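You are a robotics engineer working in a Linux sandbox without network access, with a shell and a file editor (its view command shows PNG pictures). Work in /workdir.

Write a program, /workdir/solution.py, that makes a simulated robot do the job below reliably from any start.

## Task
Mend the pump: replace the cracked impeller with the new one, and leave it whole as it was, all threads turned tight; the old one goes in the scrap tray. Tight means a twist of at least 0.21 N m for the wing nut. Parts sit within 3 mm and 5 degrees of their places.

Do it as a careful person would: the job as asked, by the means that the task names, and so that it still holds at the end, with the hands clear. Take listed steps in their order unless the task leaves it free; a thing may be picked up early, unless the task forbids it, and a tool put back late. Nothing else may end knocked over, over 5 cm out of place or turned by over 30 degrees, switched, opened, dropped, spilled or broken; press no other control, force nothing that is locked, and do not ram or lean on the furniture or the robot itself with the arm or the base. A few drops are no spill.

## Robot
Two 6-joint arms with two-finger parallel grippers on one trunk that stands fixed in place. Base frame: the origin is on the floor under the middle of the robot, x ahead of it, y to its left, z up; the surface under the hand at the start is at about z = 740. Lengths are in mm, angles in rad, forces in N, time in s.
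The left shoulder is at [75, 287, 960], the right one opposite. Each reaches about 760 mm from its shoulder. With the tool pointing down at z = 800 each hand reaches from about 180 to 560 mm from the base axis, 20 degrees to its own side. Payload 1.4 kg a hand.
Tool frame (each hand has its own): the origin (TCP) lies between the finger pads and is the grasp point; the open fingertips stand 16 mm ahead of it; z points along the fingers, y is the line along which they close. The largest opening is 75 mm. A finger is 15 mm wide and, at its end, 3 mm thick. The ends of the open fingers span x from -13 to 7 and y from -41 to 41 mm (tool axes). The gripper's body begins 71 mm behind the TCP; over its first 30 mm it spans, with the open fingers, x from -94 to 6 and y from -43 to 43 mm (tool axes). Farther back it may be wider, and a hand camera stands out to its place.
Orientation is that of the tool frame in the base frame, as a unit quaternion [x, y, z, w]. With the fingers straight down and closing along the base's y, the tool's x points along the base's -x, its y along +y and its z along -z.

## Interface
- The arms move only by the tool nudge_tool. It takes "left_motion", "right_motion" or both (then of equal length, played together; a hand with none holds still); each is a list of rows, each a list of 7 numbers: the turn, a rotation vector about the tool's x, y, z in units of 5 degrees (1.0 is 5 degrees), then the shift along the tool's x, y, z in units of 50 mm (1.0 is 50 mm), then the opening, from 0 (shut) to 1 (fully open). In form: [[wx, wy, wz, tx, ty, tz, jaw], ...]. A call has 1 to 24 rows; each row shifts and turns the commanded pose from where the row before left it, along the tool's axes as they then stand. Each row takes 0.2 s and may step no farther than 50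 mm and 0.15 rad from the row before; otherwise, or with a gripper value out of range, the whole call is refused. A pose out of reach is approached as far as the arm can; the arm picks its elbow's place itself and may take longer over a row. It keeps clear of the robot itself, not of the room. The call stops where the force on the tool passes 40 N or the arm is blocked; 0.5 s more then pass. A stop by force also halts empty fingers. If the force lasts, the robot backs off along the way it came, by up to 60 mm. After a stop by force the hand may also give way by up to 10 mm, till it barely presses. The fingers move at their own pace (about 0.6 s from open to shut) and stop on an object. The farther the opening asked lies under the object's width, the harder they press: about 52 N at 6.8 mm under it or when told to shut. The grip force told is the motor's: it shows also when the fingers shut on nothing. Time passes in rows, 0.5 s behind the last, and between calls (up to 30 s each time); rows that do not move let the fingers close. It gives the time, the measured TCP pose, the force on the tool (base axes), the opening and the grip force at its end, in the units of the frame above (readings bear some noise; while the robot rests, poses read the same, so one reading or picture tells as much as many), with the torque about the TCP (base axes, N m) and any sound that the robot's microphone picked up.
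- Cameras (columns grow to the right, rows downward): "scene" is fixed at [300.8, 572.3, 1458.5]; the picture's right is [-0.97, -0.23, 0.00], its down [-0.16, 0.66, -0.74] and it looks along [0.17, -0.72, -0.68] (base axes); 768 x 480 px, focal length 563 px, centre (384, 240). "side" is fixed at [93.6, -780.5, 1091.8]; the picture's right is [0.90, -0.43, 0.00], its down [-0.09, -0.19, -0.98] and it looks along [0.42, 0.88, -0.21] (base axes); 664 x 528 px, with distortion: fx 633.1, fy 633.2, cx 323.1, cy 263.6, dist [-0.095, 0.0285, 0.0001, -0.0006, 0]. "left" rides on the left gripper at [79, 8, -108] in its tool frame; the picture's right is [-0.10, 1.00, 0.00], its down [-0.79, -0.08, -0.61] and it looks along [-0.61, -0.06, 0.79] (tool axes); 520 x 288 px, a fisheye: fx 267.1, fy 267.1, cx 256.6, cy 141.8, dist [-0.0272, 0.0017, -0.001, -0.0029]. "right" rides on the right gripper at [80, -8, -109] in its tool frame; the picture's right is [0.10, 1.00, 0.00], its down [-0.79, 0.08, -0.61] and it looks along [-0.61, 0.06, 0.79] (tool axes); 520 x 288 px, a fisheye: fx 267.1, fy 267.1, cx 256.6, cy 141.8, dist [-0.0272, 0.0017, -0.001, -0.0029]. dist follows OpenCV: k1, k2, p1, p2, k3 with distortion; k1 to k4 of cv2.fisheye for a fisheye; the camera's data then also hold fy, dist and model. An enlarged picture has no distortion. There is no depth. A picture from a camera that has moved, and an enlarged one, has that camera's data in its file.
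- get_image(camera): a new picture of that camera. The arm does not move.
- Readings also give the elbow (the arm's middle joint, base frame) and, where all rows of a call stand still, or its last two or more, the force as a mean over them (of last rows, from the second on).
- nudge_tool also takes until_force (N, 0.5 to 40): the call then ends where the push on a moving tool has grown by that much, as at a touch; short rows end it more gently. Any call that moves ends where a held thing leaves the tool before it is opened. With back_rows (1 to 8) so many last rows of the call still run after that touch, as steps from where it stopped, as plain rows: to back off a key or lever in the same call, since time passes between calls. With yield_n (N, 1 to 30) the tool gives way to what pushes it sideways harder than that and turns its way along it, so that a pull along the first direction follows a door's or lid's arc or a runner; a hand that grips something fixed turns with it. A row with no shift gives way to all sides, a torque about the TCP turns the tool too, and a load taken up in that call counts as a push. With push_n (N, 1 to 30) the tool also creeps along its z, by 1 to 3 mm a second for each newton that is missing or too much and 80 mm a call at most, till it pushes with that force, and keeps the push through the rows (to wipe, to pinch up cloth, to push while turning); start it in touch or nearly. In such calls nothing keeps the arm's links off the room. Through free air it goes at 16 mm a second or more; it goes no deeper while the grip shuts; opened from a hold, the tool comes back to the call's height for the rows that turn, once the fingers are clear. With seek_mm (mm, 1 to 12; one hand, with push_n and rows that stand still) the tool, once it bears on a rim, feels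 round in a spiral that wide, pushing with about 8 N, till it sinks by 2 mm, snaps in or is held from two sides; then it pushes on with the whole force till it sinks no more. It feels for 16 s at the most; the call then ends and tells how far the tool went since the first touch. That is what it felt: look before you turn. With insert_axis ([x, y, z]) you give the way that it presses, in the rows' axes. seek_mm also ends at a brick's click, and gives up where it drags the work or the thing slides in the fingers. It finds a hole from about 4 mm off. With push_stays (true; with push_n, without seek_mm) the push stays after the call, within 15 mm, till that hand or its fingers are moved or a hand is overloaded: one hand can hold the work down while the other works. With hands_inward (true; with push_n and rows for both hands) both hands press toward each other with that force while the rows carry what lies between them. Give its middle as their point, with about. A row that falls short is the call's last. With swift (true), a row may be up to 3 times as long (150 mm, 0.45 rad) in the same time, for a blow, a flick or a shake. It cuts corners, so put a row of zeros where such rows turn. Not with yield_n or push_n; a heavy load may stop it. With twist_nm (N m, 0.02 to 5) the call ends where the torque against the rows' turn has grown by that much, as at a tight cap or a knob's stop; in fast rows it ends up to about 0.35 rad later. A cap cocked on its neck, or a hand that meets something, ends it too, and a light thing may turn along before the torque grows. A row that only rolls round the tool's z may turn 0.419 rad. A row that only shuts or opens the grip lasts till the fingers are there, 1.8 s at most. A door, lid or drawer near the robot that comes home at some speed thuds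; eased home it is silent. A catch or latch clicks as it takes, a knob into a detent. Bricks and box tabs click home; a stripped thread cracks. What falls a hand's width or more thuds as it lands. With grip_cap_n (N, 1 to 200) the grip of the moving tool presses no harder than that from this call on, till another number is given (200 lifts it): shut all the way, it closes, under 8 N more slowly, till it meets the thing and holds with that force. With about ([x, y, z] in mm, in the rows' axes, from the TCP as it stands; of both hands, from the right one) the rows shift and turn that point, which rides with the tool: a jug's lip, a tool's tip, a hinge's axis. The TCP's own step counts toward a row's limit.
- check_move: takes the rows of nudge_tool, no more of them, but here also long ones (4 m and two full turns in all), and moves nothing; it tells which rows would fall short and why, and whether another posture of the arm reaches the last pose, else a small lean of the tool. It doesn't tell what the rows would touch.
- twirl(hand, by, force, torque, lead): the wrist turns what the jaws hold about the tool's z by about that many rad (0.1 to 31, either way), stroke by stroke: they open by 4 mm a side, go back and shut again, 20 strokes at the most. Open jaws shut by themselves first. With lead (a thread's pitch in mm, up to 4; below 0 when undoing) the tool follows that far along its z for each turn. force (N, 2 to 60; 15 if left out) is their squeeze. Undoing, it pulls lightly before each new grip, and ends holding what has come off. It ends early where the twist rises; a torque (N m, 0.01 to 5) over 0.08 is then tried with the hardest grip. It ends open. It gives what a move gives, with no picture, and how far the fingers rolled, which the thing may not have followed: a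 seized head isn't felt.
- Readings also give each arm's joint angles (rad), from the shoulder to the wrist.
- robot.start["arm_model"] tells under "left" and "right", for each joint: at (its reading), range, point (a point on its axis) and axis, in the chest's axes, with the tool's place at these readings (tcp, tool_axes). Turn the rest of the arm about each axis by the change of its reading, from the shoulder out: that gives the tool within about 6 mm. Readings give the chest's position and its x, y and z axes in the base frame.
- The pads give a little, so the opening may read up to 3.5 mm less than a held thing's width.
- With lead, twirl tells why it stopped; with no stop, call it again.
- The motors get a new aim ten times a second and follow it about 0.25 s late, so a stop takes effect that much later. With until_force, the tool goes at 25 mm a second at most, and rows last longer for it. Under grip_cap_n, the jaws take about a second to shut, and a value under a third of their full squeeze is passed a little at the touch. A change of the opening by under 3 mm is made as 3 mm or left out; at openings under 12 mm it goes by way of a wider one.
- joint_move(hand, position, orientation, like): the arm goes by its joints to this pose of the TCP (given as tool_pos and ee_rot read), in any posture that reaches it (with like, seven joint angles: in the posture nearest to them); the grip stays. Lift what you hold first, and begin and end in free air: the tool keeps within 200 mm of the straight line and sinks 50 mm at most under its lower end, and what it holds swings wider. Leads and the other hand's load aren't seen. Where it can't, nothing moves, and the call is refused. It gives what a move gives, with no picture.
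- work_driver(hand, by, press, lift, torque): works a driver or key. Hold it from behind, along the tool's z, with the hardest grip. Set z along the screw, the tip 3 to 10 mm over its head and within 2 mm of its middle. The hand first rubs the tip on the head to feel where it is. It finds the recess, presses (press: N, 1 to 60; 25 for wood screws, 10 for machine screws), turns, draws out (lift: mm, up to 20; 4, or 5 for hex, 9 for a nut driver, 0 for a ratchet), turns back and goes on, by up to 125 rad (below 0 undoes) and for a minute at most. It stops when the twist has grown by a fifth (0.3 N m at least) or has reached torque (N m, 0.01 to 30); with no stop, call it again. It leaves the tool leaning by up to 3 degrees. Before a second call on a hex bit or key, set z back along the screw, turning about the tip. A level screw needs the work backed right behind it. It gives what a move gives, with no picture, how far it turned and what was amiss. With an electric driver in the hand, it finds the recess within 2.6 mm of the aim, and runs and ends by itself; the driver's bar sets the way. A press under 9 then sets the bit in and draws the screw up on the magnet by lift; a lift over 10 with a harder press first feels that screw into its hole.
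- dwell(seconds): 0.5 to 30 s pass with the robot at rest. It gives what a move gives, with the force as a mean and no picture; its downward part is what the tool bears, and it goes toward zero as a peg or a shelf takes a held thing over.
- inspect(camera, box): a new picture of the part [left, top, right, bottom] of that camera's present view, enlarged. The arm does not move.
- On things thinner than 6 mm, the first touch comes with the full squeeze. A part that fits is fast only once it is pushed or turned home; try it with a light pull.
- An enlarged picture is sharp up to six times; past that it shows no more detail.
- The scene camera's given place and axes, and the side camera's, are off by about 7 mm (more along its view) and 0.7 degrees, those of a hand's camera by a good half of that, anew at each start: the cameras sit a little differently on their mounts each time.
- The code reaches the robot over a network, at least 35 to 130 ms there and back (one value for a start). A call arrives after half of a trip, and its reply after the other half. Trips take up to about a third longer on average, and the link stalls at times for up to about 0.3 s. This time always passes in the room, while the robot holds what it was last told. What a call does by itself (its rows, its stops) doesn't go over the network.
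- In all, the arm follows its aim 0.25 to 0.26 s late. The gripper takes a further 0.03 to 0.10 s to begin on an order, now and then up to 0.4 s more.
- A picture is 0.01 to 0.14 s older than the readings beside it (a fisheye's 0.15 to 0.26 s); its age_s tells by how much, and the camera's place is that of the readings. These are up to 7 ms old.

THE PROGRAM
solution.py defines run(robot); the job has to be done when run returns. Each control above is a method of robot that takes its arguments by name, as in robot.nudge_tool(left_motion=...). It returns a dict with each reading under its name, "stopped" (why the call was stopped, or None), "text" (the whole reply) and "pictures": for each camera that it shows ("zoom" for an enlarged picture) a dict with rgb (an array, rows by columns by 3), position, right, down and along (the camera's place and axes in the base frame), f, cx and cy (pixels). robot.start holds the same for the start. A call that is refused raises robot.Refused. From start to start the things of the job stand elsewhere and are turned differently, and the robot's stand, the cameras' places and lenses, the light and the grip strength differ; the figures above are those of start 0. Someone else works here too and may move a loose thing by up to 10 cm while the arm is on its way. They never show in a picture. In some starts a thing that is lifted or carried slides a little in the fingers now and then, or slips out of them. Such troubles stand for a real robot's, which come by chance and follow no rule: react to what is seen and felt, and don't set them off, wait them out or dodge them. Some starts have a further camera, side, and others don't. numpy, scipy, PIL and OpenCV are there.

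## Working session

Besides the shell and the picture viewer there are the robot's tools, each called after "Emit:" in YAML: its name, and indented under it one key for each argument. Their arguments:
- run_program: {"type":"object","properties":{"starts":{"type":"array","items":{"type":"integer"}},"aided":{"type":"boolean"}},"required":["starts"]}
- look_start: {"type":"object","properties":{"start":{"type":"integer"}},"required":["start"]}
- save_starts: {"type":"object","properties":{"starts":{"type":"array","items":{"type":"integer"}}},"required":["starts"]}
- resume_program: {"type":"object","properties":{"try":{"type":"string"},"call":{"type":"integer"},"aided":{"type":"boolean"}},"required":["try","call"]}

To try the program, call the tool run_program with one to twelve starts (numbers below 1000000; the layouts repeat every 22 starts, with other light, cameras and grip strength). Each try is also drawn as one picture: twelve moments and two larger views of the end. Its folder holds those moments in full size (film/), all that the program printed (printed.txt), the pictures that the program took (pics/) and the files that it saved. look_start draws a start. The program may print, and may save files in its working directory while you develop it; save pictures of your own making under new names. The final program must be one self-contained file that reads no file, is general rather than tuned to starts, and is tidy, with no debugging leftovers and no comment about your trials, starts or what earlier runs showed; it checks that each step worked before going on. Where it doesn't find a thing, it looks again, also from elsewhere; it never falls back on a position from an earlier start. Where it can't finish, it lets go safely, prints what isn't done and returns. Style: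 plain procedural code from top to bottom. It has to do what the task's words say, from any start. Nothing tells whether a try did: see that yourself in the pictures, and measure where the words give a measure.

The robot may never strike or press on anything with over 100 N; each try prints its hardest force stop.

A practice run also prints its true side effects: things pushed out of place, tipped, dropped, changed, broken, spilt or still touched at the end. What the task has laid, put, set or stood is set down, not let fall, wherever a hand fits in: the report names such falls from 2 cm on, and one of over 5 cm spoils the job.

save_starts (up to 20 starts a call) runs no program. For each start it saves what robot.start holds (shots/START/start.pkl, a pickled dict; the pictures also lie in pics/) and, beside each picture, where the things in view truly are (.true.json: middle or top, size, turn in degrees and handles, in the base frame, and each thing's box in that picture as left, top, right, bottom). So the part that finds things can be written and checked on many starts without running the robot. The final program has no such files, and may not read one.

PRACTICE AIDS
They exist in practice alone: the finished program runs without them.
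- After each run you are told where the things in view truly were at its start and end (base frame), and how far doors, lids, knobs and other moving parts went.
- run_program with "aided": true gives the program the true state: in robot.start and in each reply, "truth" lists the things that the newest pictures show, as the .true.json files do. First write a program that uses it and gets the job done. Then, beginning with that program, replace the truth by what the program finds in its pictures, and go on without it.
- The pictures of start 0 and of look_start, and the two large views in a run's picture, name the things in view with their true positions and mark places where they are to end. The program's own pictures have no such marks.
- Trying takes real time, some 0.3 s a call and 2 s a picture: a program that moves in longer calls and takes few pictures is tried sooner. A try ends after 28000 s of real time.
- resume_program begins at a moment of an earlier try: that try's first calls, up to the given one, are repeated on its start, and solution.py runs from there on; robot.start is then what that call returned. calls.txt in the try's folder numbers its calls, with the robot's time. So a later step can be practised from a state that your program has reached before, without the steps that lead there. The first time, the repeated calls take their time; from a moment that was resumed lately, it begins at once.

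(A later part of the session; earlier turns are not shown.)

```bash
cd /workdir; cat src/a_geo.py src/b_arm.py src/c_vis.py
```

```text
from contextlib import suppress
from itertools import product

import cv2
import numpy as np
from scipy import ndimage
from scipy.spatial import ConvexHull
from scipy.spatial.transform import Rotation

# ---------------------------------------------------------------- frames


def turn(vector):
    return cv2.Rodrigues(np.array(vector, float))[0]


def frame(rotation=np.eye(3), place=(0, 0, 0)):
    pose = np.eye(4)
    pose[:3, :3], pose[:3, 3] = rotation, place
    return pose


def at(x=0, y=0, z=0, yaw=0):
    return frame(turn([0, 0, np.radians(yaw)]), (x, y, z))


def inv(pose):
    return frame(pose[:3, :3].T, -pose[:3, :3].T @ pose[:3, 3])


def apply(pose, points):
    return np.asarray(points) @ pose[:3, :3].T + pose[:3, 3]


def bump(pose, step):
    """Shift a pose and turn it about its own origin, both in the outer axes."""
    return frame(turn(step[3:]) @ pose[:3, :3], pose[:3, 3] + step[:3])


def offset(goal, pose):
    """The step with which bump takes pose to goal."""
    return np.r_[goal[:3, 3] - pose[:3, 3], Rotation.from_matrix(goal[:3, :3] @ pose[:3, :3].T).as_rotvec()]


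def line(start, goal, stride=30.0, swing=0.12):
    """Evenly spaced poses on the straight way, without the start."""
    step = offset(goal, start)
    count = int(np.ceil(max(np.linalg.norm(step[:3]) / stride, np.linalg.norm(step[3:]) / swing, 1e-6)))
    return [bump(start, step * (i + 1) / count) for i in range(count)]


def pointing(yaw, lean):
    """Tool axes: fingers down, leaning toward the heading yaw, closing across it (degrees)."""
    return at(yaw=yaw) @ frame(turn([0, -np.radians(lean), 0]) @ np.diag([-1.0, 1, -1]))


def yaw_of(pose):
    return np.degrees(np.arctan2(-pose[0, 1], pose[1, 1]))


def tilt_of(pose):
    return np.degrees(np.arccos(np.clip(pose[2, 2], -1, 1)))


def wrap(angle, period=360):
    return (angle + period / 2) % period - period / 2


def lever(arm):
    """Maps a step of one point of a body to the step of the point that lies arm farther on."""
    matrix = np.eye(6)
    matrix[:3, 3:] = np.cross(np.eye(3), arm).T
    return matrix


# ---------------------------------------------------------------- arms

HANDS = ('left', 'right')
SIDE = {'left': 1, 'right': -1}
JOINTS = [0, 1, 3, 4, 5, 6]
FRICTION = np.array([4.5, 15, 7, 6, 7, 5]) / 1000  # how far each joint trails its aim, rad
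STIFFNESS = np.array([80, 80, 80, 40, 12, 10]) * 1000  # N mm per rad
STRETCHED = 0.3  # the elbow's reading with the arm all but straight
ARM = {}
JOB = {}
PLACE = {}  # where each loose part is, in the pump's frame; a held one is left out


class Trouble(Exception):
    """A step did not work out."""


def forward(hand, q):
    """Tool pose as the motors read it, in the base frame, and its Jacobian."""
    arm = ARM[hand]
    rotation, shift = JOB['chest'][:3, :3], JOB['chest'][:3, 3]
    axes, points = [], []
    for axis, point, angle in zip(arm['axes'], arm['points'], q - arm['zero']):
        axes.append(rotation @ axis)
        points.append(rotation @ point + shift)
        rotation = rotation @ turn(axis * angle)
        shift = points[-1] - rotation @ point
    pose = frame(rotation, shift) @ arm['tool']
    return pose, np.r_[np.cross(axes, pose[:3, 3] - points).T, np.array(axes).T]


def inverse(hand, goal, q):
    """Joint angles near q at which the motors read goal, or None."""
    for _ in range(25):
        pose, jacobian = forward(hand, q)
        change = np.linalg.lstsq(jacobian, offset(goal, pose), rcond=None)[0]
        q = q + change * min(1, 0.4 / max(abs(change).max(), 1e-9))
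        if abs(change).max() < 1e-4:
            return q
    return None


# What parts the true tool pose from its reading: joint offsets, the stand and the tool's seat.
SPREAD = np.r_[[0.035] * 6, [12] * 3, [0.04] * 3, [2] * 3, [0.005] * 3]
LOCAL_SPREAD, LOCAL_RANGE = 0.004, 0.45
PLAY, PLAY_RANGE = 0.002, 0.25  # what holds for the newest sighting alone


def influence(pose, jacobian):
    return np.c_[jacobian, lever(pose[:3, 3] - [450, 0, 850]), np.kron(np.eye(2), pose[:3, :3])]


def error_at(hand, q):
    """Step from the read to the true tool pose, as learnt from the pictures so far."""
    arm = ARM[hand]
    if not arm['sightings']:
        return np.zeros(6)
    pose, jacobian = forward(hand, q)
    near = np.exp(-0.5 * ((arm['seen_at'] - q) ** 2).sum(1) / LOCAL_RANGE ** 2)
    fresh = np.exp(-0.5 * ((arm['seen_at'][-1] - q) ** 2).sum() / PLAY_RANGE ** 2) * (PLAY / LOCAL_SPREAD) ** 2
    return influence(pose, jacobian) @ arm['overall'] + jacobian @ (near @ arm['local'] + fresh * arm['local'][-1])


def learn(hand, q, true_pose, noise):
    """Add a sighting of the true tool pose to the arm's error model, a Gaussian process."""
    arm = ARM[hand]
    pose, jacobian = forward(hand, q)
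    axes = np.kron(np.eye(2), JOB['stand'][:3, :3])
    noise = axes @ noise @ axes.T + jacobian @ jacobian.T * PLAY ** 2
    arm['sightings'].append((q, offset(JOB['stand'] @ true_pose, pose), influence(pose, jacobian), noise))
    angles, errors, effects, noises = (np.array(column) for column in zip(*arm['sightings']))
    effect = effects.reshape(-1, len(SPREAD))
    near = np.exp(-0.5 * ((angles[:, None] - angles) ** 2).sum(2) / LOCAL_RANGE ** 2)
    kernel = effect * SPREAD ** 2 @ effect.T + LOCAL_SPREAD ** 2 * np.kron(near, np.ones((6, 6))) * (effect[:, :6] @ effect[:, :6].T)
    for i, block in enumerate(noises):
        kernel[6 * i:6 * i + 6, 6 * i:6 * i + 6] += block
    weights = np.linalg.solve(kernel, errors.ravel())
    arm['seen_at'] = angles
    arm['overall'] = SPREAD ** 2 * (effect.T @ weights)
    arm['local'] = LOCAL_SPREAD ** 2 * np.einsum('nij,ni->nj', effects[:, :, :6], weights.reshape(-1, 6))


def tool_pose(hand, q=None):
    """True tool pose in the pump's frame."""
    q = ARM[hand]['q'] if q is None else q
    return inv(JOB['stand']) @ bump(forward(hand, q)[0], error_at(hand, q))


def joints_for(hand, goal, q=None):
    """Joint angles that truly bring the tool to goal (pump's frame), or None."""
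    q = ARM[hand]['q'] if q is None else q
    for _ in range(3):
        q = inverse(hand, bump(JOB['stand'] @ goal, -error_at(hand, q)), q)
        if q is None:
            return None
    return q


def room(hand, q):
    """How far the joints are from their ends and the elbow from being stretched, rad."""
    if q is None:
        return -1.0
    low, high = ARM[hand]['range'].T
    return min((q - low).min(), (high - q).min(), 0.6 * (q[2] - STRETCHED))


def refined(hand, q, pose):
    """Joint angles as they were read, corrected by a pose that was read more finely."""
    better = inverse(hand, pose, q)
    return q if better is None or abs(better - q).max() > 0.1 else better


def note(reply):
    for hand in HANDS:
        arm = ARM[hand]
        q = np.array(reply[hand + '_joint angles'])[JOINTS]
        arm['q'] = refined(hand, q, frame(forward(hand, q)[0][:3, :3], reply[hand + '_tool_pos']))
        arm['gap'], arm['grip'] = reply[hand + '_finger_gap'], reply[hand + '_grip_force']
        axes = JOB['stand'][:3, :3].T
        arm['force'], arm['torque'] = axes @ reply[hand + '_contact_force'], axes @ reply[hand + '_wrist_torque']
    return reply['stopped']


def camera_frame(picture):
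    axes = np.array([picture['right'], picture['down'], picture['along']]).T
    return frame(Rotation.from_matrix(axes).as_matrix(), picture['position'])


def set_up(robot):
    start = robot.start
    JOB.clear()
    JOB.update(robot=robot, stand=at(430), chest=frame(np.array(start['chest axes']).T, start['chest position']))
    for hand in HANDS:
        model = start['arm_model'][hand]
        axes = np.array(model['axis'])[JOINTS]
        ARM[hand] = dict(axes=axes / np.linalg.norm(axes, axis=1)[:, None], points=np.array(model['point'])[JOINTS],
                         zero=np.array(model['at'])[JOINTS], range=np.array(model['range'])[JOINTS],
                         tool=frame(Rotation.from_matrix(np.array(model['tool_axes']).T).as_matrix(), model['tcp']),
                         sightings=[], jaw=1.0, holds=None, load=0.0, trim=np.zeros(6), adrift=False)
    note(start)
    for hand in HANDS:
        arm = ARM[hand]
        arm['aim'] = forward(hand, arm['q'])[0]
        arm['told_mount'] = inv(arm['aim']) @ camera_frame(start['pictures'][hand])
        arm['mount'] = arm['told_mount']


def play(hand, aims, gap=None, **options):
    """Send the arm through aims (poses as the motors read them). Tells why it was stopped, if so."""
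    arm = ARM[hand]
    if gap is not None:
        arm['jaw'] = float(np.clip(gap / 75, 0, 1))
    poses = [arm['aim']]
    for aim in aims:
        poses += line(poses[-1], aim, *((135, 0.435) if options.get('swift') else (45, 0.145)))
    for first in range(0, len(poses) - 1, 24):
        part = poses[first:first + 25]
        steps = [offset(inv(a) @ b, np.eye(4)).round(8) for a, b in zip(part, part[1:])]
        rows = [[*(np.degrees(step[3:]) / 5).tolist(), *(step[:3] / 50).tolist(), arm['jaw']] for step in steps]
        stopped = note(JOB['robot'].nudge_tool(**{hand + '_motion': rows}, **options))
        arm['aim'] = part[-1]
        if stopped:
            arm.update(aim=aim_for(hand, arm['q']), adrift=True)
        if arm['holds'] and arm['gap'] < 2:
            raise Trouble('the %s slipped out of the fingers' % release(hand))
        if stopped:
            return stopped
    return None


def release(hand):
    """Note that the held part stays behind. Gives its name."""
    arm = ARM[hand]
    name = arm['holds']
    PLACE[name] = tool_pose(hand) @ arm['grasp']
    arm.update(holds=None, load=0.0)
    return name


def settle(hand):
    """After a stop the aim is known only roughly: in free air, give the arm a new one outright."""
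    arm = ARM[hand]
    if arm['adrift']:
        aim, like = aim_for(hand, arm['q']), np.insert(arm['q'], 2, 0)
        with suppress(JOB['robot'].Refused):
            note(JOB['robot'].joint_move(hand=hand, position=aim[:3, 3].tolist(), like=like.tolist(),
                                         orientation=Rotation.from_matrix(aim[:3, :3]).as_quat().tolist()))
            arm.update(aim=aim, adrift=False)


def aim_for(hand, q, press=0.0, drag=0):
    """The aim that holds the joints at q while the tool bears its load and presses down by press (N)."""
    lift = ARM[hand]['load'] - press
    return bump(forward(hand, q + lift * forward(hand, q)[1][2] / STIFFNESS + drag * FRICTION)[0], ARM[hand]['trim'])


def lead(hand, angles, press=0.0):
    """Aims that run ahead of a way through the joint angles by what friction holds back, and rest at its end."""
    aims, last, drag = [], ARM[hand]['q'], np.zeros(6)
    for q in angles:
        drag = np.clip(drag + (q - last) / (0.35 * FRICTION), -1, 1)
        aims.append(aim_for(hand, q, press, drag))
        last = q
    return aims + [aims[-1], aim_for(hand, last, press)]


def shoulder(hand):
    return apply(inv(JOB['stand']) @ JOB['chest'], ARM[hand]['points'][0])[:2]


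def heading_to(hand, pose):
    """The heading from a hand's shoulder to a pose."""
    x, y = pose[:2, 3] - shoulder(hand)
    return np.degrees(np.arctan2(y, x))


def trace(hand, poses):
    """Joint angles along the poses. Where the arm is too short for one, the tool leans outward as far as it takes."""
    angles = [ARM[hand]['q']]
    for pose in poses:
        axis = at(yaw=heading_to(hand, pose))[:3, 1]
        ways = (joints_for(hand, bump(pose, np.r_[0, 0, 0, -np.radians(lean) * axis]), angles[-1]) for lean in np.arange(0, 25, 0.7))
        q = next((q for q in ways if room(hand, q) > 0.06), None)
        if q is None:
            raise Trouble('a pose is out of the %s hand\'s reach' % hand)
        angles.append(q)
    return angles[1:]


def follow(hand, poses, gap=None, press=0.0, **options):
    """Move the tool through true poses in the pump's frame."""
    return play(hand, lead(hand, trace(hand, poses), press), gap, **options)


def move(hand, goal, gap=None, stride=25.0):
    """Go straight to a pose in free air, and learn from the miss how to trim the aims."""
    arm = ARM[hand]
    angles = trace(hand, line(tool_pose(hand), goal, stride))
    if play(hand, lead(hand, angles), gap):
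        raise Trouble('something is in the %s hand\'s way' % hand)
    miss = offset(forward(hand, angles[-1])[0], forward(hand, arm['q'])[0])
    arm['trim'] = arm['trim'] + 0.5 * miss / max(np.linalg.norm(miss[:3]) / 10, 1)


def jaws(hand, gap, rows=4, **options):
    return play(hand, [ARM[hand]['aim']] * rows, gap, **options)


# ---------------------------------------------------------------- shapes and edges


def ring(radius, z, x=0, y=0, count=48, phase=0):
    angles = np.arange(count) * 2 * np.pi / count + phase
    return np.c_[x + radius * np.cos(angles), y + radius * np.sin(angles), np.full(count, z)]


def box(half_x, half_y, low, high, x=0, y=0):
    return np.array([[x + a * half_x, y + b * half_y, z] for a in (-1, 1) for b in (-1, 1) for z in (low, high)], float)


def solid(*corners, outlined=True, creased=True, filled=True):
    """The convex body round these corners. Its outline and its creases may show; if it is filled, it hides things and is in their way."""
    points = np.vstack(corners).astype(float)
    hull = ConvexHull(points)
    planes = hull.equations
    edges = np.array([(face[k - 1], face[k - 2], i, other[k]) for i, (face, other) in enumerate(zip(hull.simplices, hull.neighbors))
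                      for k in range(3) if other[k] > i and planes[i, :3] @ planes[other[k], :3] < 1 - 1e-7])
    return dict(starts=points[edges[:, 0]], ends=points[edges[:, 1]], near=planes[edges[:, 2]], far=planes[edges[:, 3]],
                planes=np.unique(planes.round(6), axis=0), middle=points.mean(0),
                radius=np.linalg.norm(points - points.mean(0), axis=1).max(), outlined=outlined, creased=creased, filled=filled)


def placed(solids, pose):
    back = np.linalg.inv(pose)
    return [dict(body, **{key: apply(pose, body[key]) for key in ('starts', 'ends', 'middle')},
                 **{key: body[key] @ back for key in ('near', 'far', 'planes')}) for body in solids]


def edge_points(solids, count):
    return np.vstack([np.linspace(body['starts'], body['ends'], count).reshape(-1, 3) for body in solids])


def hidden(solids, eye, points, margin=0.15):
    """Which of the points lie behind one of the solids."""
    behind = np.zeros(len(points), bool)
    rays = (points - eye) / np.linalg.norm(points - eye, axis=1)[:, None]
    for body in solids:
        way = body['middle'] - eye
        which = np.flatnonzero(~behind & (way @ way - (rays @ way) ** 2 < body['radius'] ** 2))
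        if body['filled'] and len(which):
            planes = body['planes']
            a = planes[:, :3] @ eye + planes[:, 3] + margin
            b = points[which] @ planes[:, :3].T + planes[:, 3] + margin
            crossing = a / np.where(a == b, 1e-9, a - b)
            enters = np.where((a > 0) & (b <= 0), crossing, 0).max(1)
            leaves = np.where((a <= 0) & (b > 0), crossing, 1).min(1)
            behind[which] = (enters < leaves) & ~((a > 0) & (b > 0)).any(1)
    return behind


def outline(solids, eye, spacing):
    """Points on the visible outlines and creases, spacing rad apart, and the edges' directions."""
    points, directions = [], []
    for body in solids:
        if body['outlined']:
            near, far = (body[key][:, :3] @ eye + body[key][:, 3] > 0 for key in ('near', 'far'))
            sharp = body['creased'] & ((body['near'][:, :3] * body['far'][:, :3]).sum(1) < 0.8)
            shown = (near != far) | (near & far & sharp)
            starts, spans = body['starts'][shown], (body['ends'] - body['starts'])[shown]
            rays = starts + spans / 2 - eye
            lengths = np.linalg.norm(np.cross(spans, rays), axis=1) / (rays ** 2).sum(1) / spacing
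            sums = np.r_[0, np.cumsum(lengths)]
            marks = np.arange(0.5, sums[-1])
            edge = np.searchsorted(sums, marks) - 1
            points.append(starts[edge] + spans[edge] * ((marks - sums[edge]) / lengths[edge])[:, None])
            directions.append(spans[edge] / np.linalg.norm(spans[edge], axis=1)[:, None])
    points, directions = np.vstack(points), np.vstack(directions)
    free = ~hidden(solids, eye, points)
    return points[free], directions[free]


def project(picture, points):
    """Pixels of points given in the camera's frame."""
    radius = np.maximum(np.hypot(points[..., 0], points[..., 1]), 1e-9)
    if picture.get('model') == 'fisheye':
        angle = np.arctan2(radius, points[..., 2])
        scale = angle * np.polyval([*picture['dist'][::-1], 1], np.minimum(angle ** 2, 2)) / radius
    else:
        scale = 1 / np.maximum(points[..., 2], 1e-3)
    return np.stack([picture['cx'] - 0.5 + picture['f'] * points[..., 0] * scale,
                     picture['cy'] - 0.5 + picture.get('fy', picture['f']) * points[..., 1] * scale], -1)


def rays_of(picture, pixels):
    """Unit rays through pixels, in the camera's frame."""
    flat = (np.asarray(pixels, float) + 0.5 - [picture['cx'], picture['cy']]) / [picture['f'], picture.get('fy', picture['f'])]
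    radius = np.maximum(np.linalg.norm(flat, axis=-1, keepdims=True), 1e-9)
    angle = np.arctan(radius)
    if picture.get('model') == 'fisheye':
        for _ in range(6):
            angle = radius / np.polyval([*picture['dist'][::-1], 1], angle ** 2)
    return np.concatenate([flat / radius * np.sin(angle), np.cos(angle)], -1)


def in_view(picture, points):
    pixels = project(picture, points)
    inside = (points[..., 2] > 10) & (pixels > 4).all(-1) & (pixels < np.array(picture['rgb'].shape[1::-1]) - 5).all(-1)
    return pixels, inside


def slopes(picture, blur):
    """Gradients of brightness and of two colour contrasts along the columns and the rows."""
    if ('slopes', blur) not in picture:
        red, green, blue = np.sqrt(cv2.GaussianBlur(picture['rgb'].astype(np.float32), (0, 0), blur) + 8).transpose(2, 0, 1)
        layers = np.dstack([(red + green + blue) / 3, (red - blue) * 1.2, red + blue - 2 * green])
        picture['slopes', blur] = cv2.Sobel(layers, -1, 1, 0, scale=1 / 8), cv2.Sobel(layers, -1, 0, 1, scale=1 / 8)
    return picture['slopes', blur]


def contrast(picture):
    return np.sqrt(sum((layer ** 2).sum(2) for layer in slopes(picture, 1.0)))


def warmth(picture, pixels):
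    """How much redder than blue a picture is at these pixels, as a logarithm."""
    red, _, blue = np.log(cv2.GaussianBlur(picture['rgb'].astype(np.float32), (0, 0), 1.5) + 10).transpose(2, 0, 1)
    return ndimage.map_coordinates(red - blue, [pixels[..., 1], pixels[..., 0]], order=1)


def model_edges(picture, solids, pose, others, spacing):
    """Edge points of solids at pose that the picture can show: points, pixels and normals."""
    camera = picture['pose']
    points, directions = outline(solids, apply(inv(pose), camera[:3, 3]), spacing / picture['f'])
    points, directions = apply(pose, points), directions @ pose[:3, :3].T
    pixels, inside = in_view(picture, apply(inv(camera), points))
    inside[inside] = ~hidden(others, camera[:3, 3], points[inside])
    points, directions, pixels = points[inside], directions[inside], pixels[inside]
    along = project(picture, apply(inv(camera), points + 0.1 * directions)) - pixels
    return points, pixels, along[:, ::-1] * [1, -1] / np.maximum(np.linalg.norm(along, axis=1), 1e-9)[:, None]


def nearest_edges(picture, pixels, normals, reach, brighter=False):
    """Distance along each normal to the likeliest edge, and how clear that edge is (0 to 1)."""
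    steps = np.arange(-reach, reach + 0.01, 0.5)
    columns, rows = (pixels.T[:, :, None] + normals.T[:, :, None] * steps).astype(np.float32)
    dx, dy = (cv2.remap(layer, columns, rows, cv2.INTER_CUBIC) for layer in slopes(picture, picture['blur']))
    nx, ny = normals.T[:, :, None, None]
    across, along = dx * nx + dy * ny, dx * ny - dy * nx
    if brighter:
        strength = clear = np.maximum(across[..., 0], 0)
        score = strength[:, 1:-1]
    else:
        strength = np.sqrt((across ** 2).sum(2))
        clear = np.sqrt(np.maximum(strength ** 2 - 4 * (along ** 2).sum(2), 0))
        score = (clear / (clear + 0.3) * np.exp(-0.5 * (steps / (0.6 * reach)) ** 2))[:, 1:-1]
    peak = (strength[:, 1:-1] > strength[:, :-2]) & (strength[:, 1:-1] >= strength[:, 2:])
    i, j = np.arange(len(pixels)), (score * peak).argmax(1)
    before, top, after = strength[i, j], strength[i, j + 1], strength[i, j + 2]
    distance = steps[j + 1] + 0.5 * np.clip(0.5 * (before - after) / np.minimum(before - 2 * top + after, -1e-6), -0.5, 0.5)
    return distance, np.clip((clear[i, j + 1] * peak[i, j] - 0.06) / 0.25, 0, 1)


def edge_rates(picture, points, pixels, normals, origin):
    """Pixels that each edge point moves along its normal for a step of the body about origin."""
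    back = inv(picture['pose'])
    rates = np.stack([((project(picture, apply(back, points + 0.01 * axis)) - pixels) * normals).sum(1) / 0.01 for axis in np.eye(3)], 1)
    return np.c_[rates, np.cross(points - origin, rates)]


def robust_step(rates, distances, weights, reach, stiffness, drift):
    step = np.zeros(6)
    for i in range(8):
        trust = weights / (1 + ((distances - rates @ step) / max(0.5 * reach * 0.75 ** i, 0.6)) ** 2) ** 2 / 6
        information = rates.T @ (rates * trust[:, None]) + stiffness
        step = np.linalg.solve(information, rates.T @ (trust * distances) - stiffness @ drift)
    return step, information


def fit(pictures, solids, pose, spread, others=(), reaches=(8, 6, 4, 3, 3), expected=None):
    """Lay solids on the pictures' edges. spread: its columns are the steps by which pose may be off.
    Gives the pose, the share of edge points that were found, and the pose's covariance."""
    expected = pose if expected is None else expected
    stiffness = np.linalg.inv(spread @ spread.T)
    share, information = 0.0, stiffness
    for reach in reaches:
        found = []
        for picture in pictures:
            points, pixels, normals = model_edges(picture, solids, pose, [*others, *picture['hand']], 4)
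            if len(points):
                found.append((edge_rates(picture, points, pixels, normals, pose[:3, 3]), *nearest_edges(picture, pixels, normals, reach)))
        if sum(len(rates) for rates, _, _ in found) < 12:
            return pose, 0.0, np.linalg.inv(stiffness)
        rates, distances, weights = (np.concatenate(column) for column in zip(*found))
        step, information = robust_step(rates, distances, weights, reach, stiffness, offset(pose, expected))
        pose = bump(pose, step)
        share = (weights * (abs(distances - rates @ step) < 1.2)).mean()
    return pose, share, np.linalg.inv(information)


def edge_maps(picture):
    """For each of 12 directions, how near each pixel is to an edge with that normal."""
    if 'maps' not in picture:
        dx, dy = slopes(picture, 1.5)
        maps = []
        for angle in np.arange(12) * np.pi / 12:
            nx, ny = np.cos(angle), np.sin(angle)
            clear = np.sqrt(np.maximum(((dx * nx + dy * ny) ** 2 - 4 * (dx * ny - dy * nx) ** 2).sum(2), 0))
            maps.append(cv2.GaussianBlur((clear / (clear + 0.2)).astype(np.float32), (0, 0), 1.5))
        picture['maps'] = np.array(maps)
    return picture['maps']


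def direction_of(normals):
    return np.round(np.arctan2(normals[:, 1], normals[:, 0]) / np.pi * 12).astype(int) % 12


def balance(normals):
    """Weights by which many edge points of one direction count for little more than a few."""
    return np.bincount(direction_of(normals))[direction_of(normals)] ** -0.5


def known_edges(picture, solids):
    """For each of the 12 directions, the pixels next to an edge of the solids with about that normal."""
    _, pixels, normals = model_edges(picture, solids, np.eye(4), [], 1)
    columns, rows = pixels.round().astype(int).T
    known = np.zeros((12, *picture['rgb'].shape[:2]), bool)
    known[direction_of(normals), rows, columns] = True
    return ndimage.maximum_filter(known, (3, 5, 5), mode=('wrap', 'nearest', 'nearest'))


def sketch(picture, others, scale):
    """An enlarged picture at a coarser scale. Its edge maps leave out what the others account for, and rate clutter low."""
    small = dict(rgb=cv2.resize(picture['rgb'], None, fx=scale, fy=scale, interpolation=cv2.INTER_AREA), blur=0.8,
                 pose=picture['pose'], hand=picture['hand'], **{key: picture[key] * scale for key in ('f', 'cx', 'cy')})
    dx, dy = slopes(picture, 1.5)
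    layer = (dx ** 2 + dy ** 2).argmax(2)[..., None]
    dx, dy = (np.take_along_axis(slope, layer, 2)[..., 0] for slope in (dx, dy))
    rows, columns = np.nonzero(cv2.Canny(np.int16(1000 * dx), np.int16(1000 * dy), 70, 140, L2gradient=True))
    direction = direction_of(np.c_[dx[rows, columns], dy[rows, columns]])
    strange = ~known_edges(picture, others)[direction, rows, columns]
    blank = np.ones((12, *small['rgb'].shape[:2]), np.uint8)
    rows, columns = (np.minimum((pixels + 0.5) * scale, size - 1).astype(int) for pixels, size in zip((rows, columns), blank.shape[1:]))
    for aside in (-1, 0, 1):
        blank[(direction[strange] + aside) % 12, rows[strange], columns[strange]] = 0
    maps = np.exp(-0.5 * (np.array([cv2.distanceTransform(plane, cv2.DIST_L2, 3) for plane in blank]).clip(0, 20) / 2) ** 2)
    return dict(small, maps=maps - ndimage.gaussian_filter(maps, (0, 7, 7)))


def scores(picture, edges, origin, steps):
    """How well each edge point lies on the picture's edges after each of the steps about origin."""
    points, _, normals = edges
    moved = (points - origin) @ Rotation.from_rotvec(steps[:, 3:]).as_matrix().transpose(0, 2, 1) + origin + steps[:, None, :3]
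    pixels, inside = in_view(picture, apply(inv(picture['pose']), moved))
    pixels = np.round(pixels * inside[..., None]).astype(int)
    return edge_maps(picture)[direction_of(normals), pixels[..., 1], pixels[..., 0]] * inside


def hunt(picture, solids, pose, spread, others=(), count=2500):
    """Random search for a pose near enough for fit to take over."""
    edges = model_edges(picture, solids, pose, [*others, *picture['hand']], 7)
    if len(edges[0]) < 12:
        return pose
    edges = [column[::len(column) // 250 + 1] for column in edges]
    chance = np.random.default_rng(0)
    steps = np.r_[np.zeros((1, 6)), chance.normal(size=(count, 6)) @ spread.T]
    for i in range(7):
        best = steps[np.argsort(-scores(picture, edges, pose[:3, 3], steps).mean(1))[:30]]
        steps = np.r_[best, np.repeat(best, 20, 0) + chance.normal(size=(600, 6)) @ spread.T * 0.3 * 0.7 ** i]
    return bump(pose, best[0])
```

```bash
cd /workdir; cat src/d_parts.py src/e_look.py src/f_plan.py
```

```text
# ---------------------------------------------------------------- the parts, in mm

MAT, PLATE, SEAT = 752.0, 761.0, 832.0  # heights of the board's mat, the pump's base plate and the housing's top


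def pipe(sign, *sections):
    return solid(*(ring(radius, sign * x, count=24)[:, [2, 0, 1]] + [0, 0, 815] for radius, x in sections))


def pump_body():
    parts = [solid(box(65, 85, MAT, PLATE)), solid(ring(39.8, PLATE), ring(39.8, 767.2)),
             solid(ring(21, 767.2), ring(21, 794.2)), solid(ring(38, 794.2), ring(38, SEAT)),
             mark(35.5, SEAT), mark(33.25, SEAT), mark(31.1, SEAT),
             solid(*(ring(radius, z, count=6, phase=np.pi / 2) for radius, z in ((5.83, 826), (5.83, 834.3), (4.65, 836.2))))]
    for s in (-1, 1):
        parts += [pipe(s, (12.76, 30), (12.76, 47.2)), pipe(s, (9.8, 47.2), (9.8, 53.2)), pipe(s, (10.9, 53.2), (9.16, 67.4)),
                  solid(*(box(x, 0, 822.6, SEAT, y=s * y) for x, y in ((14.9, 34), (8.9, 61.9), (4, 67)))),
                  solid(*(ring(radius, z, 0, s * 58, 16) for radius, z in ((2.95, SEAT), (2.95, 848.4), (2, 850.3))))]
        parts += [solid(*(ring(4.6, z, s * 23.4, t * 23.4, 6) for z in (767.2, 772.4))) for t in (-1, 1)]
    return parts


def finger_shapes(gap):
    tip = [[x, y, 16] for x in (-6.4, 4.95) for y in (0, 2.95)] + [[4.81, y, 14] for y in (0, 3.37)]
    knee = [[4.99, 0.25, -10.94], [4.99, 7.71, -10.94], [-29.4, 0.25, -10.94], [-29.4, 2, -10.94]]
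    root = [[5.28, 2.16, -35], [5.28, 17.54, -35], [-42.9, 2.16, -35], [-42.9, 4, -35]]
    return [solid((np.array(corners) + [0, gap / 2, 0]) * [1, s, 1]) for s in (-1, 1) for corners in (tip + knee, knee + root)]


def hand_shapes(gap):
    """Somewhat more than the gripper hides from its own camera."""
    tip, knee, root = box(7, 3.5, 17.5, 17.5, -0.5, 1.5), box(19, 5.5, -11, -11, -12, 4), box(52, 18, -60, -60, -42, 16)
    return [solid((np.r_[a, b] + [0, gap / 2, 0]) * [1, s, 1]) for s in (-1, 1) for a, b in ((tip, knee), (knee, root))] + \
        [solid(box(52, 60, -130, -55, -42))]


def mark(radius, z, y=0, count=32, phase=0):
    """The rim of a hole or of a flat ring."""
    return solid(ring(radius, z - 0.1, 0, y, count, phase), ring(radius, z + 0.05, 0, y, count, phase), filled=False)


def impeller():
    vane = [solid(box(1.75, 6.5, 0, 29.1, y=19.5)), solid(ring(2.7, 0, 0, 25.9, 12), ring(2.7, 29.1, 0, 25.9, 12))]
    return [solid(ring(14.15, 0, count=24), ring(14.15, 29.1, count=24)), mark(6, 44, count=6, phase=np.pi / 2),
            solid(ring(10, 29.1, count=24), ring(10, 43.6, count=24), ring(9.55, 44, count=24)),
            *(body for k in range(6) for body in placed(vane, at(yaw=60 * k)))]


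def tray():
    walls = [solid(box(*half, 0, 25, *(s * np.array(place))), outlined=False) for s in (-1, 1) for half, place in (((1, 54), (48, 0)), ((44, 1), (0, 58)))]
    corners = [ring(8, z, a * 41.8, b * 51.8, 12) for z in (0.6, 24.4) for a in (-1, 1) for b in (-1, 1)]
    return walls + [solid(box(44, 54, 0, 4), outlined=False), solid(*corners, creased=False, filled=False)]


BODY = pump_body()
LEANS = (15, 5, 25, 35)  # of the tool; at about 15 degrees a push passes through the wrist and does not cock the part
WING = ((5.2, 2.1), (14.25, 7.45), (16, 12.8), (16, 19.15), (13.1, 21), (9.05, 19.1), (5.2, 8.6))

# A part's frame has its origin in the middle of its foot. symmetry: the turn after which it looks the same.
# It is gripped at the height grip_at, from one of the headings; the opening then lies within gaps.
# On the pump, it touches shaft or studs at the height meets, and may be turned to and fro by wiggle to find them.
NUT = dict(solids=[solid(ring(7.55, 0, count=24), ring(7.55, 10.1, count=24)), mark(4.4, 10.1),
                   *(solid(*(box(1.8, 0, z, z, y=s * y) for y, z in WING)) for s in (-1, 1))],
           radius=17, height=21, symmetry=180, weight=0.1, grip_at=15.5, headings=(0, 180), gaps=(28, 34),
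           warmth=(-0.4, 0.6), squashes=(), meets=850.3, wiggle=0, push=6, pull=8, stops=(0, 3, 6, 14), rests_at=6, topples=122, fitting_leans=LEANS)
COVER = dict(solids=[solid(*(ring(radius, z, 0, y) for z in (0, 4) for radius, y in ((38, 0), (9.86, 58), (9.86, -58)))),
                     solid(ring(15.37, 4), ring(15.37, 20.8), ring(13.2, 23)), mark(3.8, 4, 58), mark(3.8, 4, -58)],
             radius=68, height=23, symmetry=180, weight=2.7, grip_at=16, headings=range(0, 360, 30), gaps=(27, 33),
             warmth=(-0.1, 9), squashes=(), meets=850.3, wiggle=1, push=6, pull=30, stops=(0, 6, 12, 18), rests_at=0, topples=102, fitting_leans=LEANS)
IMPELLER = dict(solids=impeller(), radius=29, height=44, symmetry=60, weight=0.7, grip_at=43, headings=range(30, 390, 60),
                gaps=(9, 20), squashes=np.arange(0, 0.41, 0.02), meets=836.2, wiggle=3, push=34,
                pull=36, stops=(0, 7, 14, 21, 28, 34), rests_at=0, topples=112, fitting_leans=(15, 9))
NUTS = ('left nut', 'right nut')
PARTS = {'left nut': dict(NUT, seat=at(0, 58, 836)), 'right nut': dict(NUT, seat=at(0, -58, 836)),
         'cover': dict(COVER, seat=at(z=SEAT)), 'old impeller': dict(IMPELLER, seat=at(z=802), warmth=(-0.1, 0.8)),
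         'new impeller': dict(IMPELLER, seat=at(z=802), warmth=(-9, -0.1)),
         'tray': dict(solids=tray(), radius=78, height=25, symmetry=180, warmth=(0.6, 9), sure=0.6)}

# ---------------------------------------------------------------- looking

SURE = 0.45  # the share of a thing's edges that must be found in a picture
FAINT = 0.34  # the same for a shiny nut that mirrors the mat


def aim_picture(picture):
    """Give a hand's picture the camera's pose and the hand's shapes, by the present error model."""
    hand = picture['of']
    tool = tool_pose(hand, picture['q'])
    picture['pose'] = tool @ ARM[hand]['mount']
    picture['hand'] = placed(hand_shapes(picture['gap']), tool)
    return picture


def snap(hand, window=None):
    arm = ARM[hand]
    if window is None:
        picture = dict(JOB['robot'].get_image(camera=hand)['pictures'][hand], blur=0.8)
    else:
        picture = dict(JOB['robot'].inspect(camera=hand, box=[int(edge) for edge in window])['pictures']['zoom'], blur=1.0)
    q = refined(hand, arm['q'], camera_frame(picture) @ inv(arm['told_mount']))
    picture.update(of=hand, q=q, gap=arm['gap'])
    return aim_picture(picture)


def zoom(hand, point, radius):
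    """An enlarged picture of what lies within radius of a point."""
    lens = JOB['robot'].start['pictures'][hand]
    seen = apply(inv(tool_pose(hand) @ ARM[hand]['mount']), point)
    half = int(np.clip(lens['f'] * radius / np.linalg.norm(seen), 35, 130))
    column, row = np.clip(project(lens, seen), half, np.array(lens['rgb'].shape[1::-1]) - half).astype(int)
    return snap(hand, [column - half, row - half, column + half, row + half])


def calibrate(hand):
    """Find where the hand's camera truly sits, from the dark fingers' outlines at three openings."""
    arm = ARM[hand]
    move(hand, inv(JOB['stand']) @ at(330, SIDE[hand] * 250, 900) @ pointing(0, 0))
    pictures = []
    for gap, window in ((15, (200, 50, 320, 170)), (38, (200, 50, 320, 170)), (75, (170, 20, 350, 200))):
        jaws(hand, gap, 5)
        pictures.append(snap(hand, window))
    shift = np.eye(4)
    for reach in (40, 30, 20, 12, 8, 6, 4, 3, 3):
        found = []
        for picture in pictures:
            picture['pose'] = arm['told_mount']
            shapes, eye = placed(finger_shapes(picture['gap']), shift), picture['pose'][:3, 3]
            points, pixels, normals = model_edges(picture, shapes, np.eye(4), [], 4)
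            before, after = (hidden(shapes, eye, apply(picture['pose'], 400 * rays_of(picture, pixels + s * normals)), 0) for s in (-1.5, 1.5))
            keep = (before != after) & (apply(inv(shift), points)[:, 2] > -33)
            points, pixels, normals = points[keep], pixels[keep], (normals * np.where(before, 1, -1)[:, None])[keep]
            found.append((edge_rates(picture, points, pixels, normals, eye), *nearest_edges(picture, pixels, normals, reach, True)))
        rates, distances, weights = (np.concatenate(column) for column in zip(*found))
        step, _ = robust_step(rates, distances, weights, reach, np.diag([3.0 ** -2] * 3 + [0.005 ** -2] * 3), offset(shift @ at(*eye), at(*eye)))
        shift = bump(at(*eye), step) @ inv(at(*eye)) @ shift
    arm['mount'] = inv(shift) @ arm['told_mount']
    move(hand, at(z=70) @ tool_pose(hand))


def held_pose(hand):
    return tool_pose(hand) @ ARM[hand]['grasp']


def held_shapes(hand):
    """The held part in its own frame, as far as the fingers squash it."""
    arm = ARM[hand]
    across = arm['grasp'][1, :3]
    return placed(PARTS[arm['holds']]['solids'], frame(np.eye(3) - arm['squash'] * np.outer(across, across)))


def part_shapes(names):
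    return [body for name in names if name in PLACE for body in placed(PARTS[name]['solids'], PLACE[name])] + \
        [body for hand in HANDS if ARM[hand]['holds'] in names for body in placed(held_shapes(hand), held_pose(hand))]


def all_but(*names):
    return BODY + part_shapes([name for name in PARTS if name not in names])


def seated(name, within=3.0):
    """Whether a part is known to be at its place on the pump."""
    return name in PLACE and np.linalg.norm(offset(PLACE[name], PARTS[name]['seat'])[:3]) < within and tilt_of(PLACE[name]) < 4


def over_seat(name, pose, margin=0.0):
    """Whether a part at pose is down on its shaft or studs, or within margin of touching them."""
    return 'seat' in PARTS[name] and np.linalg.norm(offset(pose, PARTS[name]['seat'])[:2]) < 8 and pose[2, 3] < PARTS[name]['meets'] + margin


def on_pump(name):
    return name in PLACE and over_seat(name, PLACE[name], 3)


def standing(name):
    """Whether a part stands upright on the mat, the base plate or the tray's floor."""
    return tilt_of(PLACE[name]) < 8 and PLACE[name][2, 3] < PLATE + 8


def bearings(pictures, doubt, guess=np.eye(4)):
    """Fit the pump to a hand's pictures and learn from it where the tool truly is. Tells whether that worked."""
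    hand, q = pictures[0]['of'], pictures[0]['q']
    pivot, fixed = at(z=SEAT), ['cover'] if seated('cover', 1.5) else []
    shapes, others = placed(BODY + part_shapes(fixed), inv(pivot)), part_shapes([name for name in PARTS if name not in fixed])
    spread = np.diag([1, 1, 1, 0.005, 0.005, 0.005]) * doubt
    pose = hunt(pictures[0], shapes, guess @ pivot, spread, others, int(400 * doubt))
    pose, share, _ = fit(pictures[:1], shapes, pose, 2.5 * spread, others, (5, 4, 3), guess @ pivot)
    if share < SURE:
        return False
    pose, _, covariance = fit(pictures, shapes, pose, 2.5 * spread, others, (8, 6, 4, 3), guess @ pivot)
    tool = pivot @ inv(pose) @ tool_pose(hand, q)
    carry = lever(tool[:3, 3] - pivot[:3, 3])
    learn(hand, q, tool, carry @ covariance @ carry.T)
    for picture in pictures:
        aim_picture(picture)
    return True


def look(hand, name, pose):
    """An enlarged picture of a part at pose, after taking bearings from the pump."""
    part = PARTS[name]
    pictures = [snap(hand), zoom(hand, apply(pose, [0, 0, part['height'] / 2]), 1.1 * part['radius'] + 14)]
    if not bearings(pictures, 2.5) and np.hypot(*pose[:2, 3]) < 80 and not bearings(pictures, 8):
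        raise Trouble('the pump is not where it was')
    return pictures[1]


def match(picture, solids, pose, spread, others):
    """The pose near the expected one at which solids fit the picture best, and the share of their edges found."""
    fits = [fit([picture], solids, start, spread, others, expected=pose) for start in (pose, hunt(picture, solids, pose, spread, others, 1500))]
    return max(fits, key=lambda found: found[1])[:2]


def spot(hand, name, spread=(3, 3, 1.5, 0.01, 0.01, 0.1)):
    """Look at a part where it is thought to be and correct its place. Tells whether it is there."""
    picture = look(hand, name, PLACE[name])
    pose, share = match(picture, PARTS[name]['solids'], PLACE[name], np.diag(spread), all_but(name))
    there = share > (FAINT if name in NUTS and not on_pump(name) else SURE)
    if there:
        PLACE[name] = pose
    return there


def examine(hand):
    """Measure how the held part sits in the fingers. Tells whether that worked."""
    arm = ARM[hand]
    name = arm['holds']
    picture = look(hand, name, held_pose(hand))
    tool, others = tool_pose(hand, picture['q']), all_but(name)
    expected = tool @ arm['grasp']
    axes = lever(expected[:3, 3] - tool[:3, 3]) @ np.kron(np.eye(2), tool[:3, :3])
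    for slid in (1, 3):
        spread, found = axes @ np.diag([2 * slid, 0.7, 2 * slid, 0.02, 0.06 * slid, 0.04]), []
        for arm['squash'] in (arm['squash'], *PARTS[name]['squashes']):
            found.append((*match(picture, held_shapes(hand), expected, spread, others), arm['squash']))
            if found[0][1] > 0.6:
                break
        pose, share, arm['squash'] = max(found, key=lambda fitted: fitted[1])
        if share > 0.9 * SURE:
            arm['grasp'] = inv(tool) @ pose
            return True
    return False


# ---------------------------------------------------------------- planning

OVER_ALL = 870.0  # a height that clears the whole pump
GRIPPER = np.vstack([np.mgrid[-94:7:20, -43:44:17.2, -101:-70:30].reshape(3, -1).T,  # its body, its camera and the wrist
                     np.mgrid[40:101:15, -28:29:14, -128:-87:20].reshape(3, -1).T, *(ring(75, z, -56, count=20) for z in (-135, -170, -205))])


def grip_on(name, heading, lean):
    """The tool's pose in the frame of an upright part."""
    return at(z=PARTS[name]['grip_at']) @ pointing(heading, lean) @ at(2, 0, -7)


def opening_for(name):
    return PARTS[name]['gaps'][1] + 12


def raised(pose, height):
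    return at(z=max(height - pose[2, 3], 0)) @ pose


def posture(hand, tool):
    """The joint angles for a tool pose with the elbow up, or None."""
    heading = heading_to(hand, tool)
    roll = wrap(yaw_of(tool) - heading)
    swivel, wrist = SIDE[hand] * np.radians([-heading - yaw_of(JOB['stand']), roll])
    return joints_for(hand, tool, np.array([swivel, 0.7, 1.2, 1.0, 1.57, wrist])) if abs(roll) < 135 else None


def clearance(points, solids):
    """How far the points stay from the mat and from the solids, up to 30 mm."""
    least = min(points[:, 2].min() - MAT, 30)
    for body in solids:
        near = points[((points - body['middle']) ** 2).sum(1) < (body['radius'] + 30) ** 2]
        if len(near) and body['filled']:
            least = min(least, (near @ body['planes'][:, :3].T + body['planes'][:, 3]).max(1).min())
    return least


def ease(hand, tool, name, obstacles):
    """How well a hand can work on a part at this tool pose and lift it from there; below 0 it can't."""
    free = min(room(hand, posture(hand, tool)), 0.3)
    if free > 0:
        free = min(free, room(hand, posture(hand, raised(tool, OVER_ALL + PARTS[name]['height'] + 10))))
    if free > 0:
        fingers = apply(tool, edge_points(finger_shapes(opening_for(name)), 4))
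        fingers = np.vstack([fingers + [0, 0, rise] for rise in (0, 20, 40)])
        free = min(free, (clearance(fingers, obstacles) + 2) / 10, (clearance(apply(tool, GRIPPER), obstacles) - 10) / 60)
    return free - 0.06


def best_way(name, targets):
    """The hand and the grip with which a part is best taken and brought to one of the targets, or None."""
    obstacles, ways = all_but(name), []
    leans = PARTS[name]['fitting_leans'] if over_seat(name, targets[0]) else LEANS
    for hand, heading, lean in product(HANDS, PARTS[name]['headings'], leans):
        grip = grip_on(name, heading, lean)
        first = ease(hand, PLACE[name] @ grip, name, obstacles) if tilt_of(PLACE[name]) < 25 else -1
        both = min(first, max(ease(hand, target @ grip, name, obstacles) for target in targets)) if first > 0 else first
        if both > 0:
            twist = abs(wrap(yaw_of(PLACE[name] @ grip) - heading_to(hand, PLACE[name])))
            ways.append((both - 0.005 * abs(lean - 15) - 0.0003 * twist, hand, grip))
    return max(ways, key=lambda way: way[0])[1:] if ways else None


def rescue_way(name):
    """A hand and a grip for a part that lies, leans or stands hard by something, as much from its top as can be, or None."""
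    part, obstacles, own = PARTS[name], all_but(name), part_shapes([name])
    points, grips = np.r_[GRIPPER, edge_points(finger_shapes(part['gaps'][1] + 6), 8)], []
    for heading, askew, slant, lower, back in product(part['headings'], (0, -12, 12, -24, 24), range(-104, 105, 8), (0, 3, 6), (7, 10, 13)):
        grip = at(z=part['grip_at'] - lower) @ pointing(heading + askew, slant) @ at(2, 0, -back)
        _, sideways, upward = PLACE[name][2, :3] @ grip[:3, :3]
        if upward < -0.64:
            grips.append((max(abs(slant), 20) + abs(askew) * (name in NUTS) + 3 * back + 2 * abs(lower - 3) + 40 * abs(sideways), grip))
    grips = [grip for _, grip in sorted(grips, key=lambda entry: entry[0])]
    for wanted, grip, hand in product((0.06, 0.0), grips, HANDS):
        tool = PLACE[name] @ grip
        if clearance(apply(tool, points), own) > -1 and ease(hand, tool, name, obstacles) > wanted:
            return hand, grip
    return None


def alike(name, pose):
    """The poses in which a part is as good as at pose."""
    return [pose @ at(yaw=yaw) for yaw in range(0, 360, PARTS[name]['symmetry'])]


def best_target(hand, targets):
    """The one of the targets to which the hand brings what it holds most easily."""
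    name, grip = ARM[hand]['holds'], inv(ARM[hand]['grasp'])
    obstacles = all_but(name)
    eases = [ease(hand, target @ grip, name, obstacles) for target in targets]
    if max(eases) < -0.02:
        raise Trouble('the %s cannot be brought there as it is held' % name)
    turns = [abs(wrap(yaw_of(target) - yaw_of(held_pose(hand)))) for target in targets]
    return targets[np.argmax(np.array(eases) - 0.0001 * np.array(turns))]


def travel(hand, goal, gap=None):
    """Go up, across and down to goal, no higher than the things on the way call for."""
    arm, start = ARM[hand], tool_pose(hand)
    first, last = (heading_to(hand, pose) + wrap(yaw_of(pose) - heading_to(hand, pose)) for pose in (start, goal))
    middle = bump(start, np.r_[(goal[:3, 3] - start[:3, 3]) / 2, 0, 0, np.radians(last - first) / 2])
    points = np.r_[GRIPPER, edge_points(finger_shapes(max(arm['gap'], gap or 0)), 3)]
    if arm['holds']:
        points = np.r_[points, apply(arm['grasp'], edge_points(held_shapes(hand), 1)[::3])]
    obstacles = all_but(arm['holds'])
    for height in np.arange(min(start[2, 3], goal[2, 3]), 1000, 8):
        corners = [raised(pose, height) for pose in (start, middle, goal)]
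        across = [corners[0], *line(*corners[:2]), *line(*corners[1:])]
        if all(apply(pose, points)[:, 2].min() > MAT + 48 and clearance(apply(pose, points), obstacles) > 14 for pose in across):
            break
    if follow(hand, line(start, corners[0], 20) + across):
        raise Trouble('something is in the %s hand\'s way' % hand)
    settle(hand)
    move(hand, goal, gap)


def rest(hand):
    """Take a hand up and back to its own side."""
    goal = inv(JOB['stand']) @ at(260, SIDE[hand] * 370, 990) @ pointing(0, 0)
    if np.linalg.norm(offset(goal, tool_pose(hand))[:3]) > 60:
        travel(hand, goal)


def make_way(hand):
    rest(other_than(hand))


def nearest_hand(place):
    return min(HANDS, key=lambda hand: np.linalg.norm(place[:2] - shoulder(hand)))


def other_than(hand):
    return HANDS[1 - HANDS.index(hand)]
```

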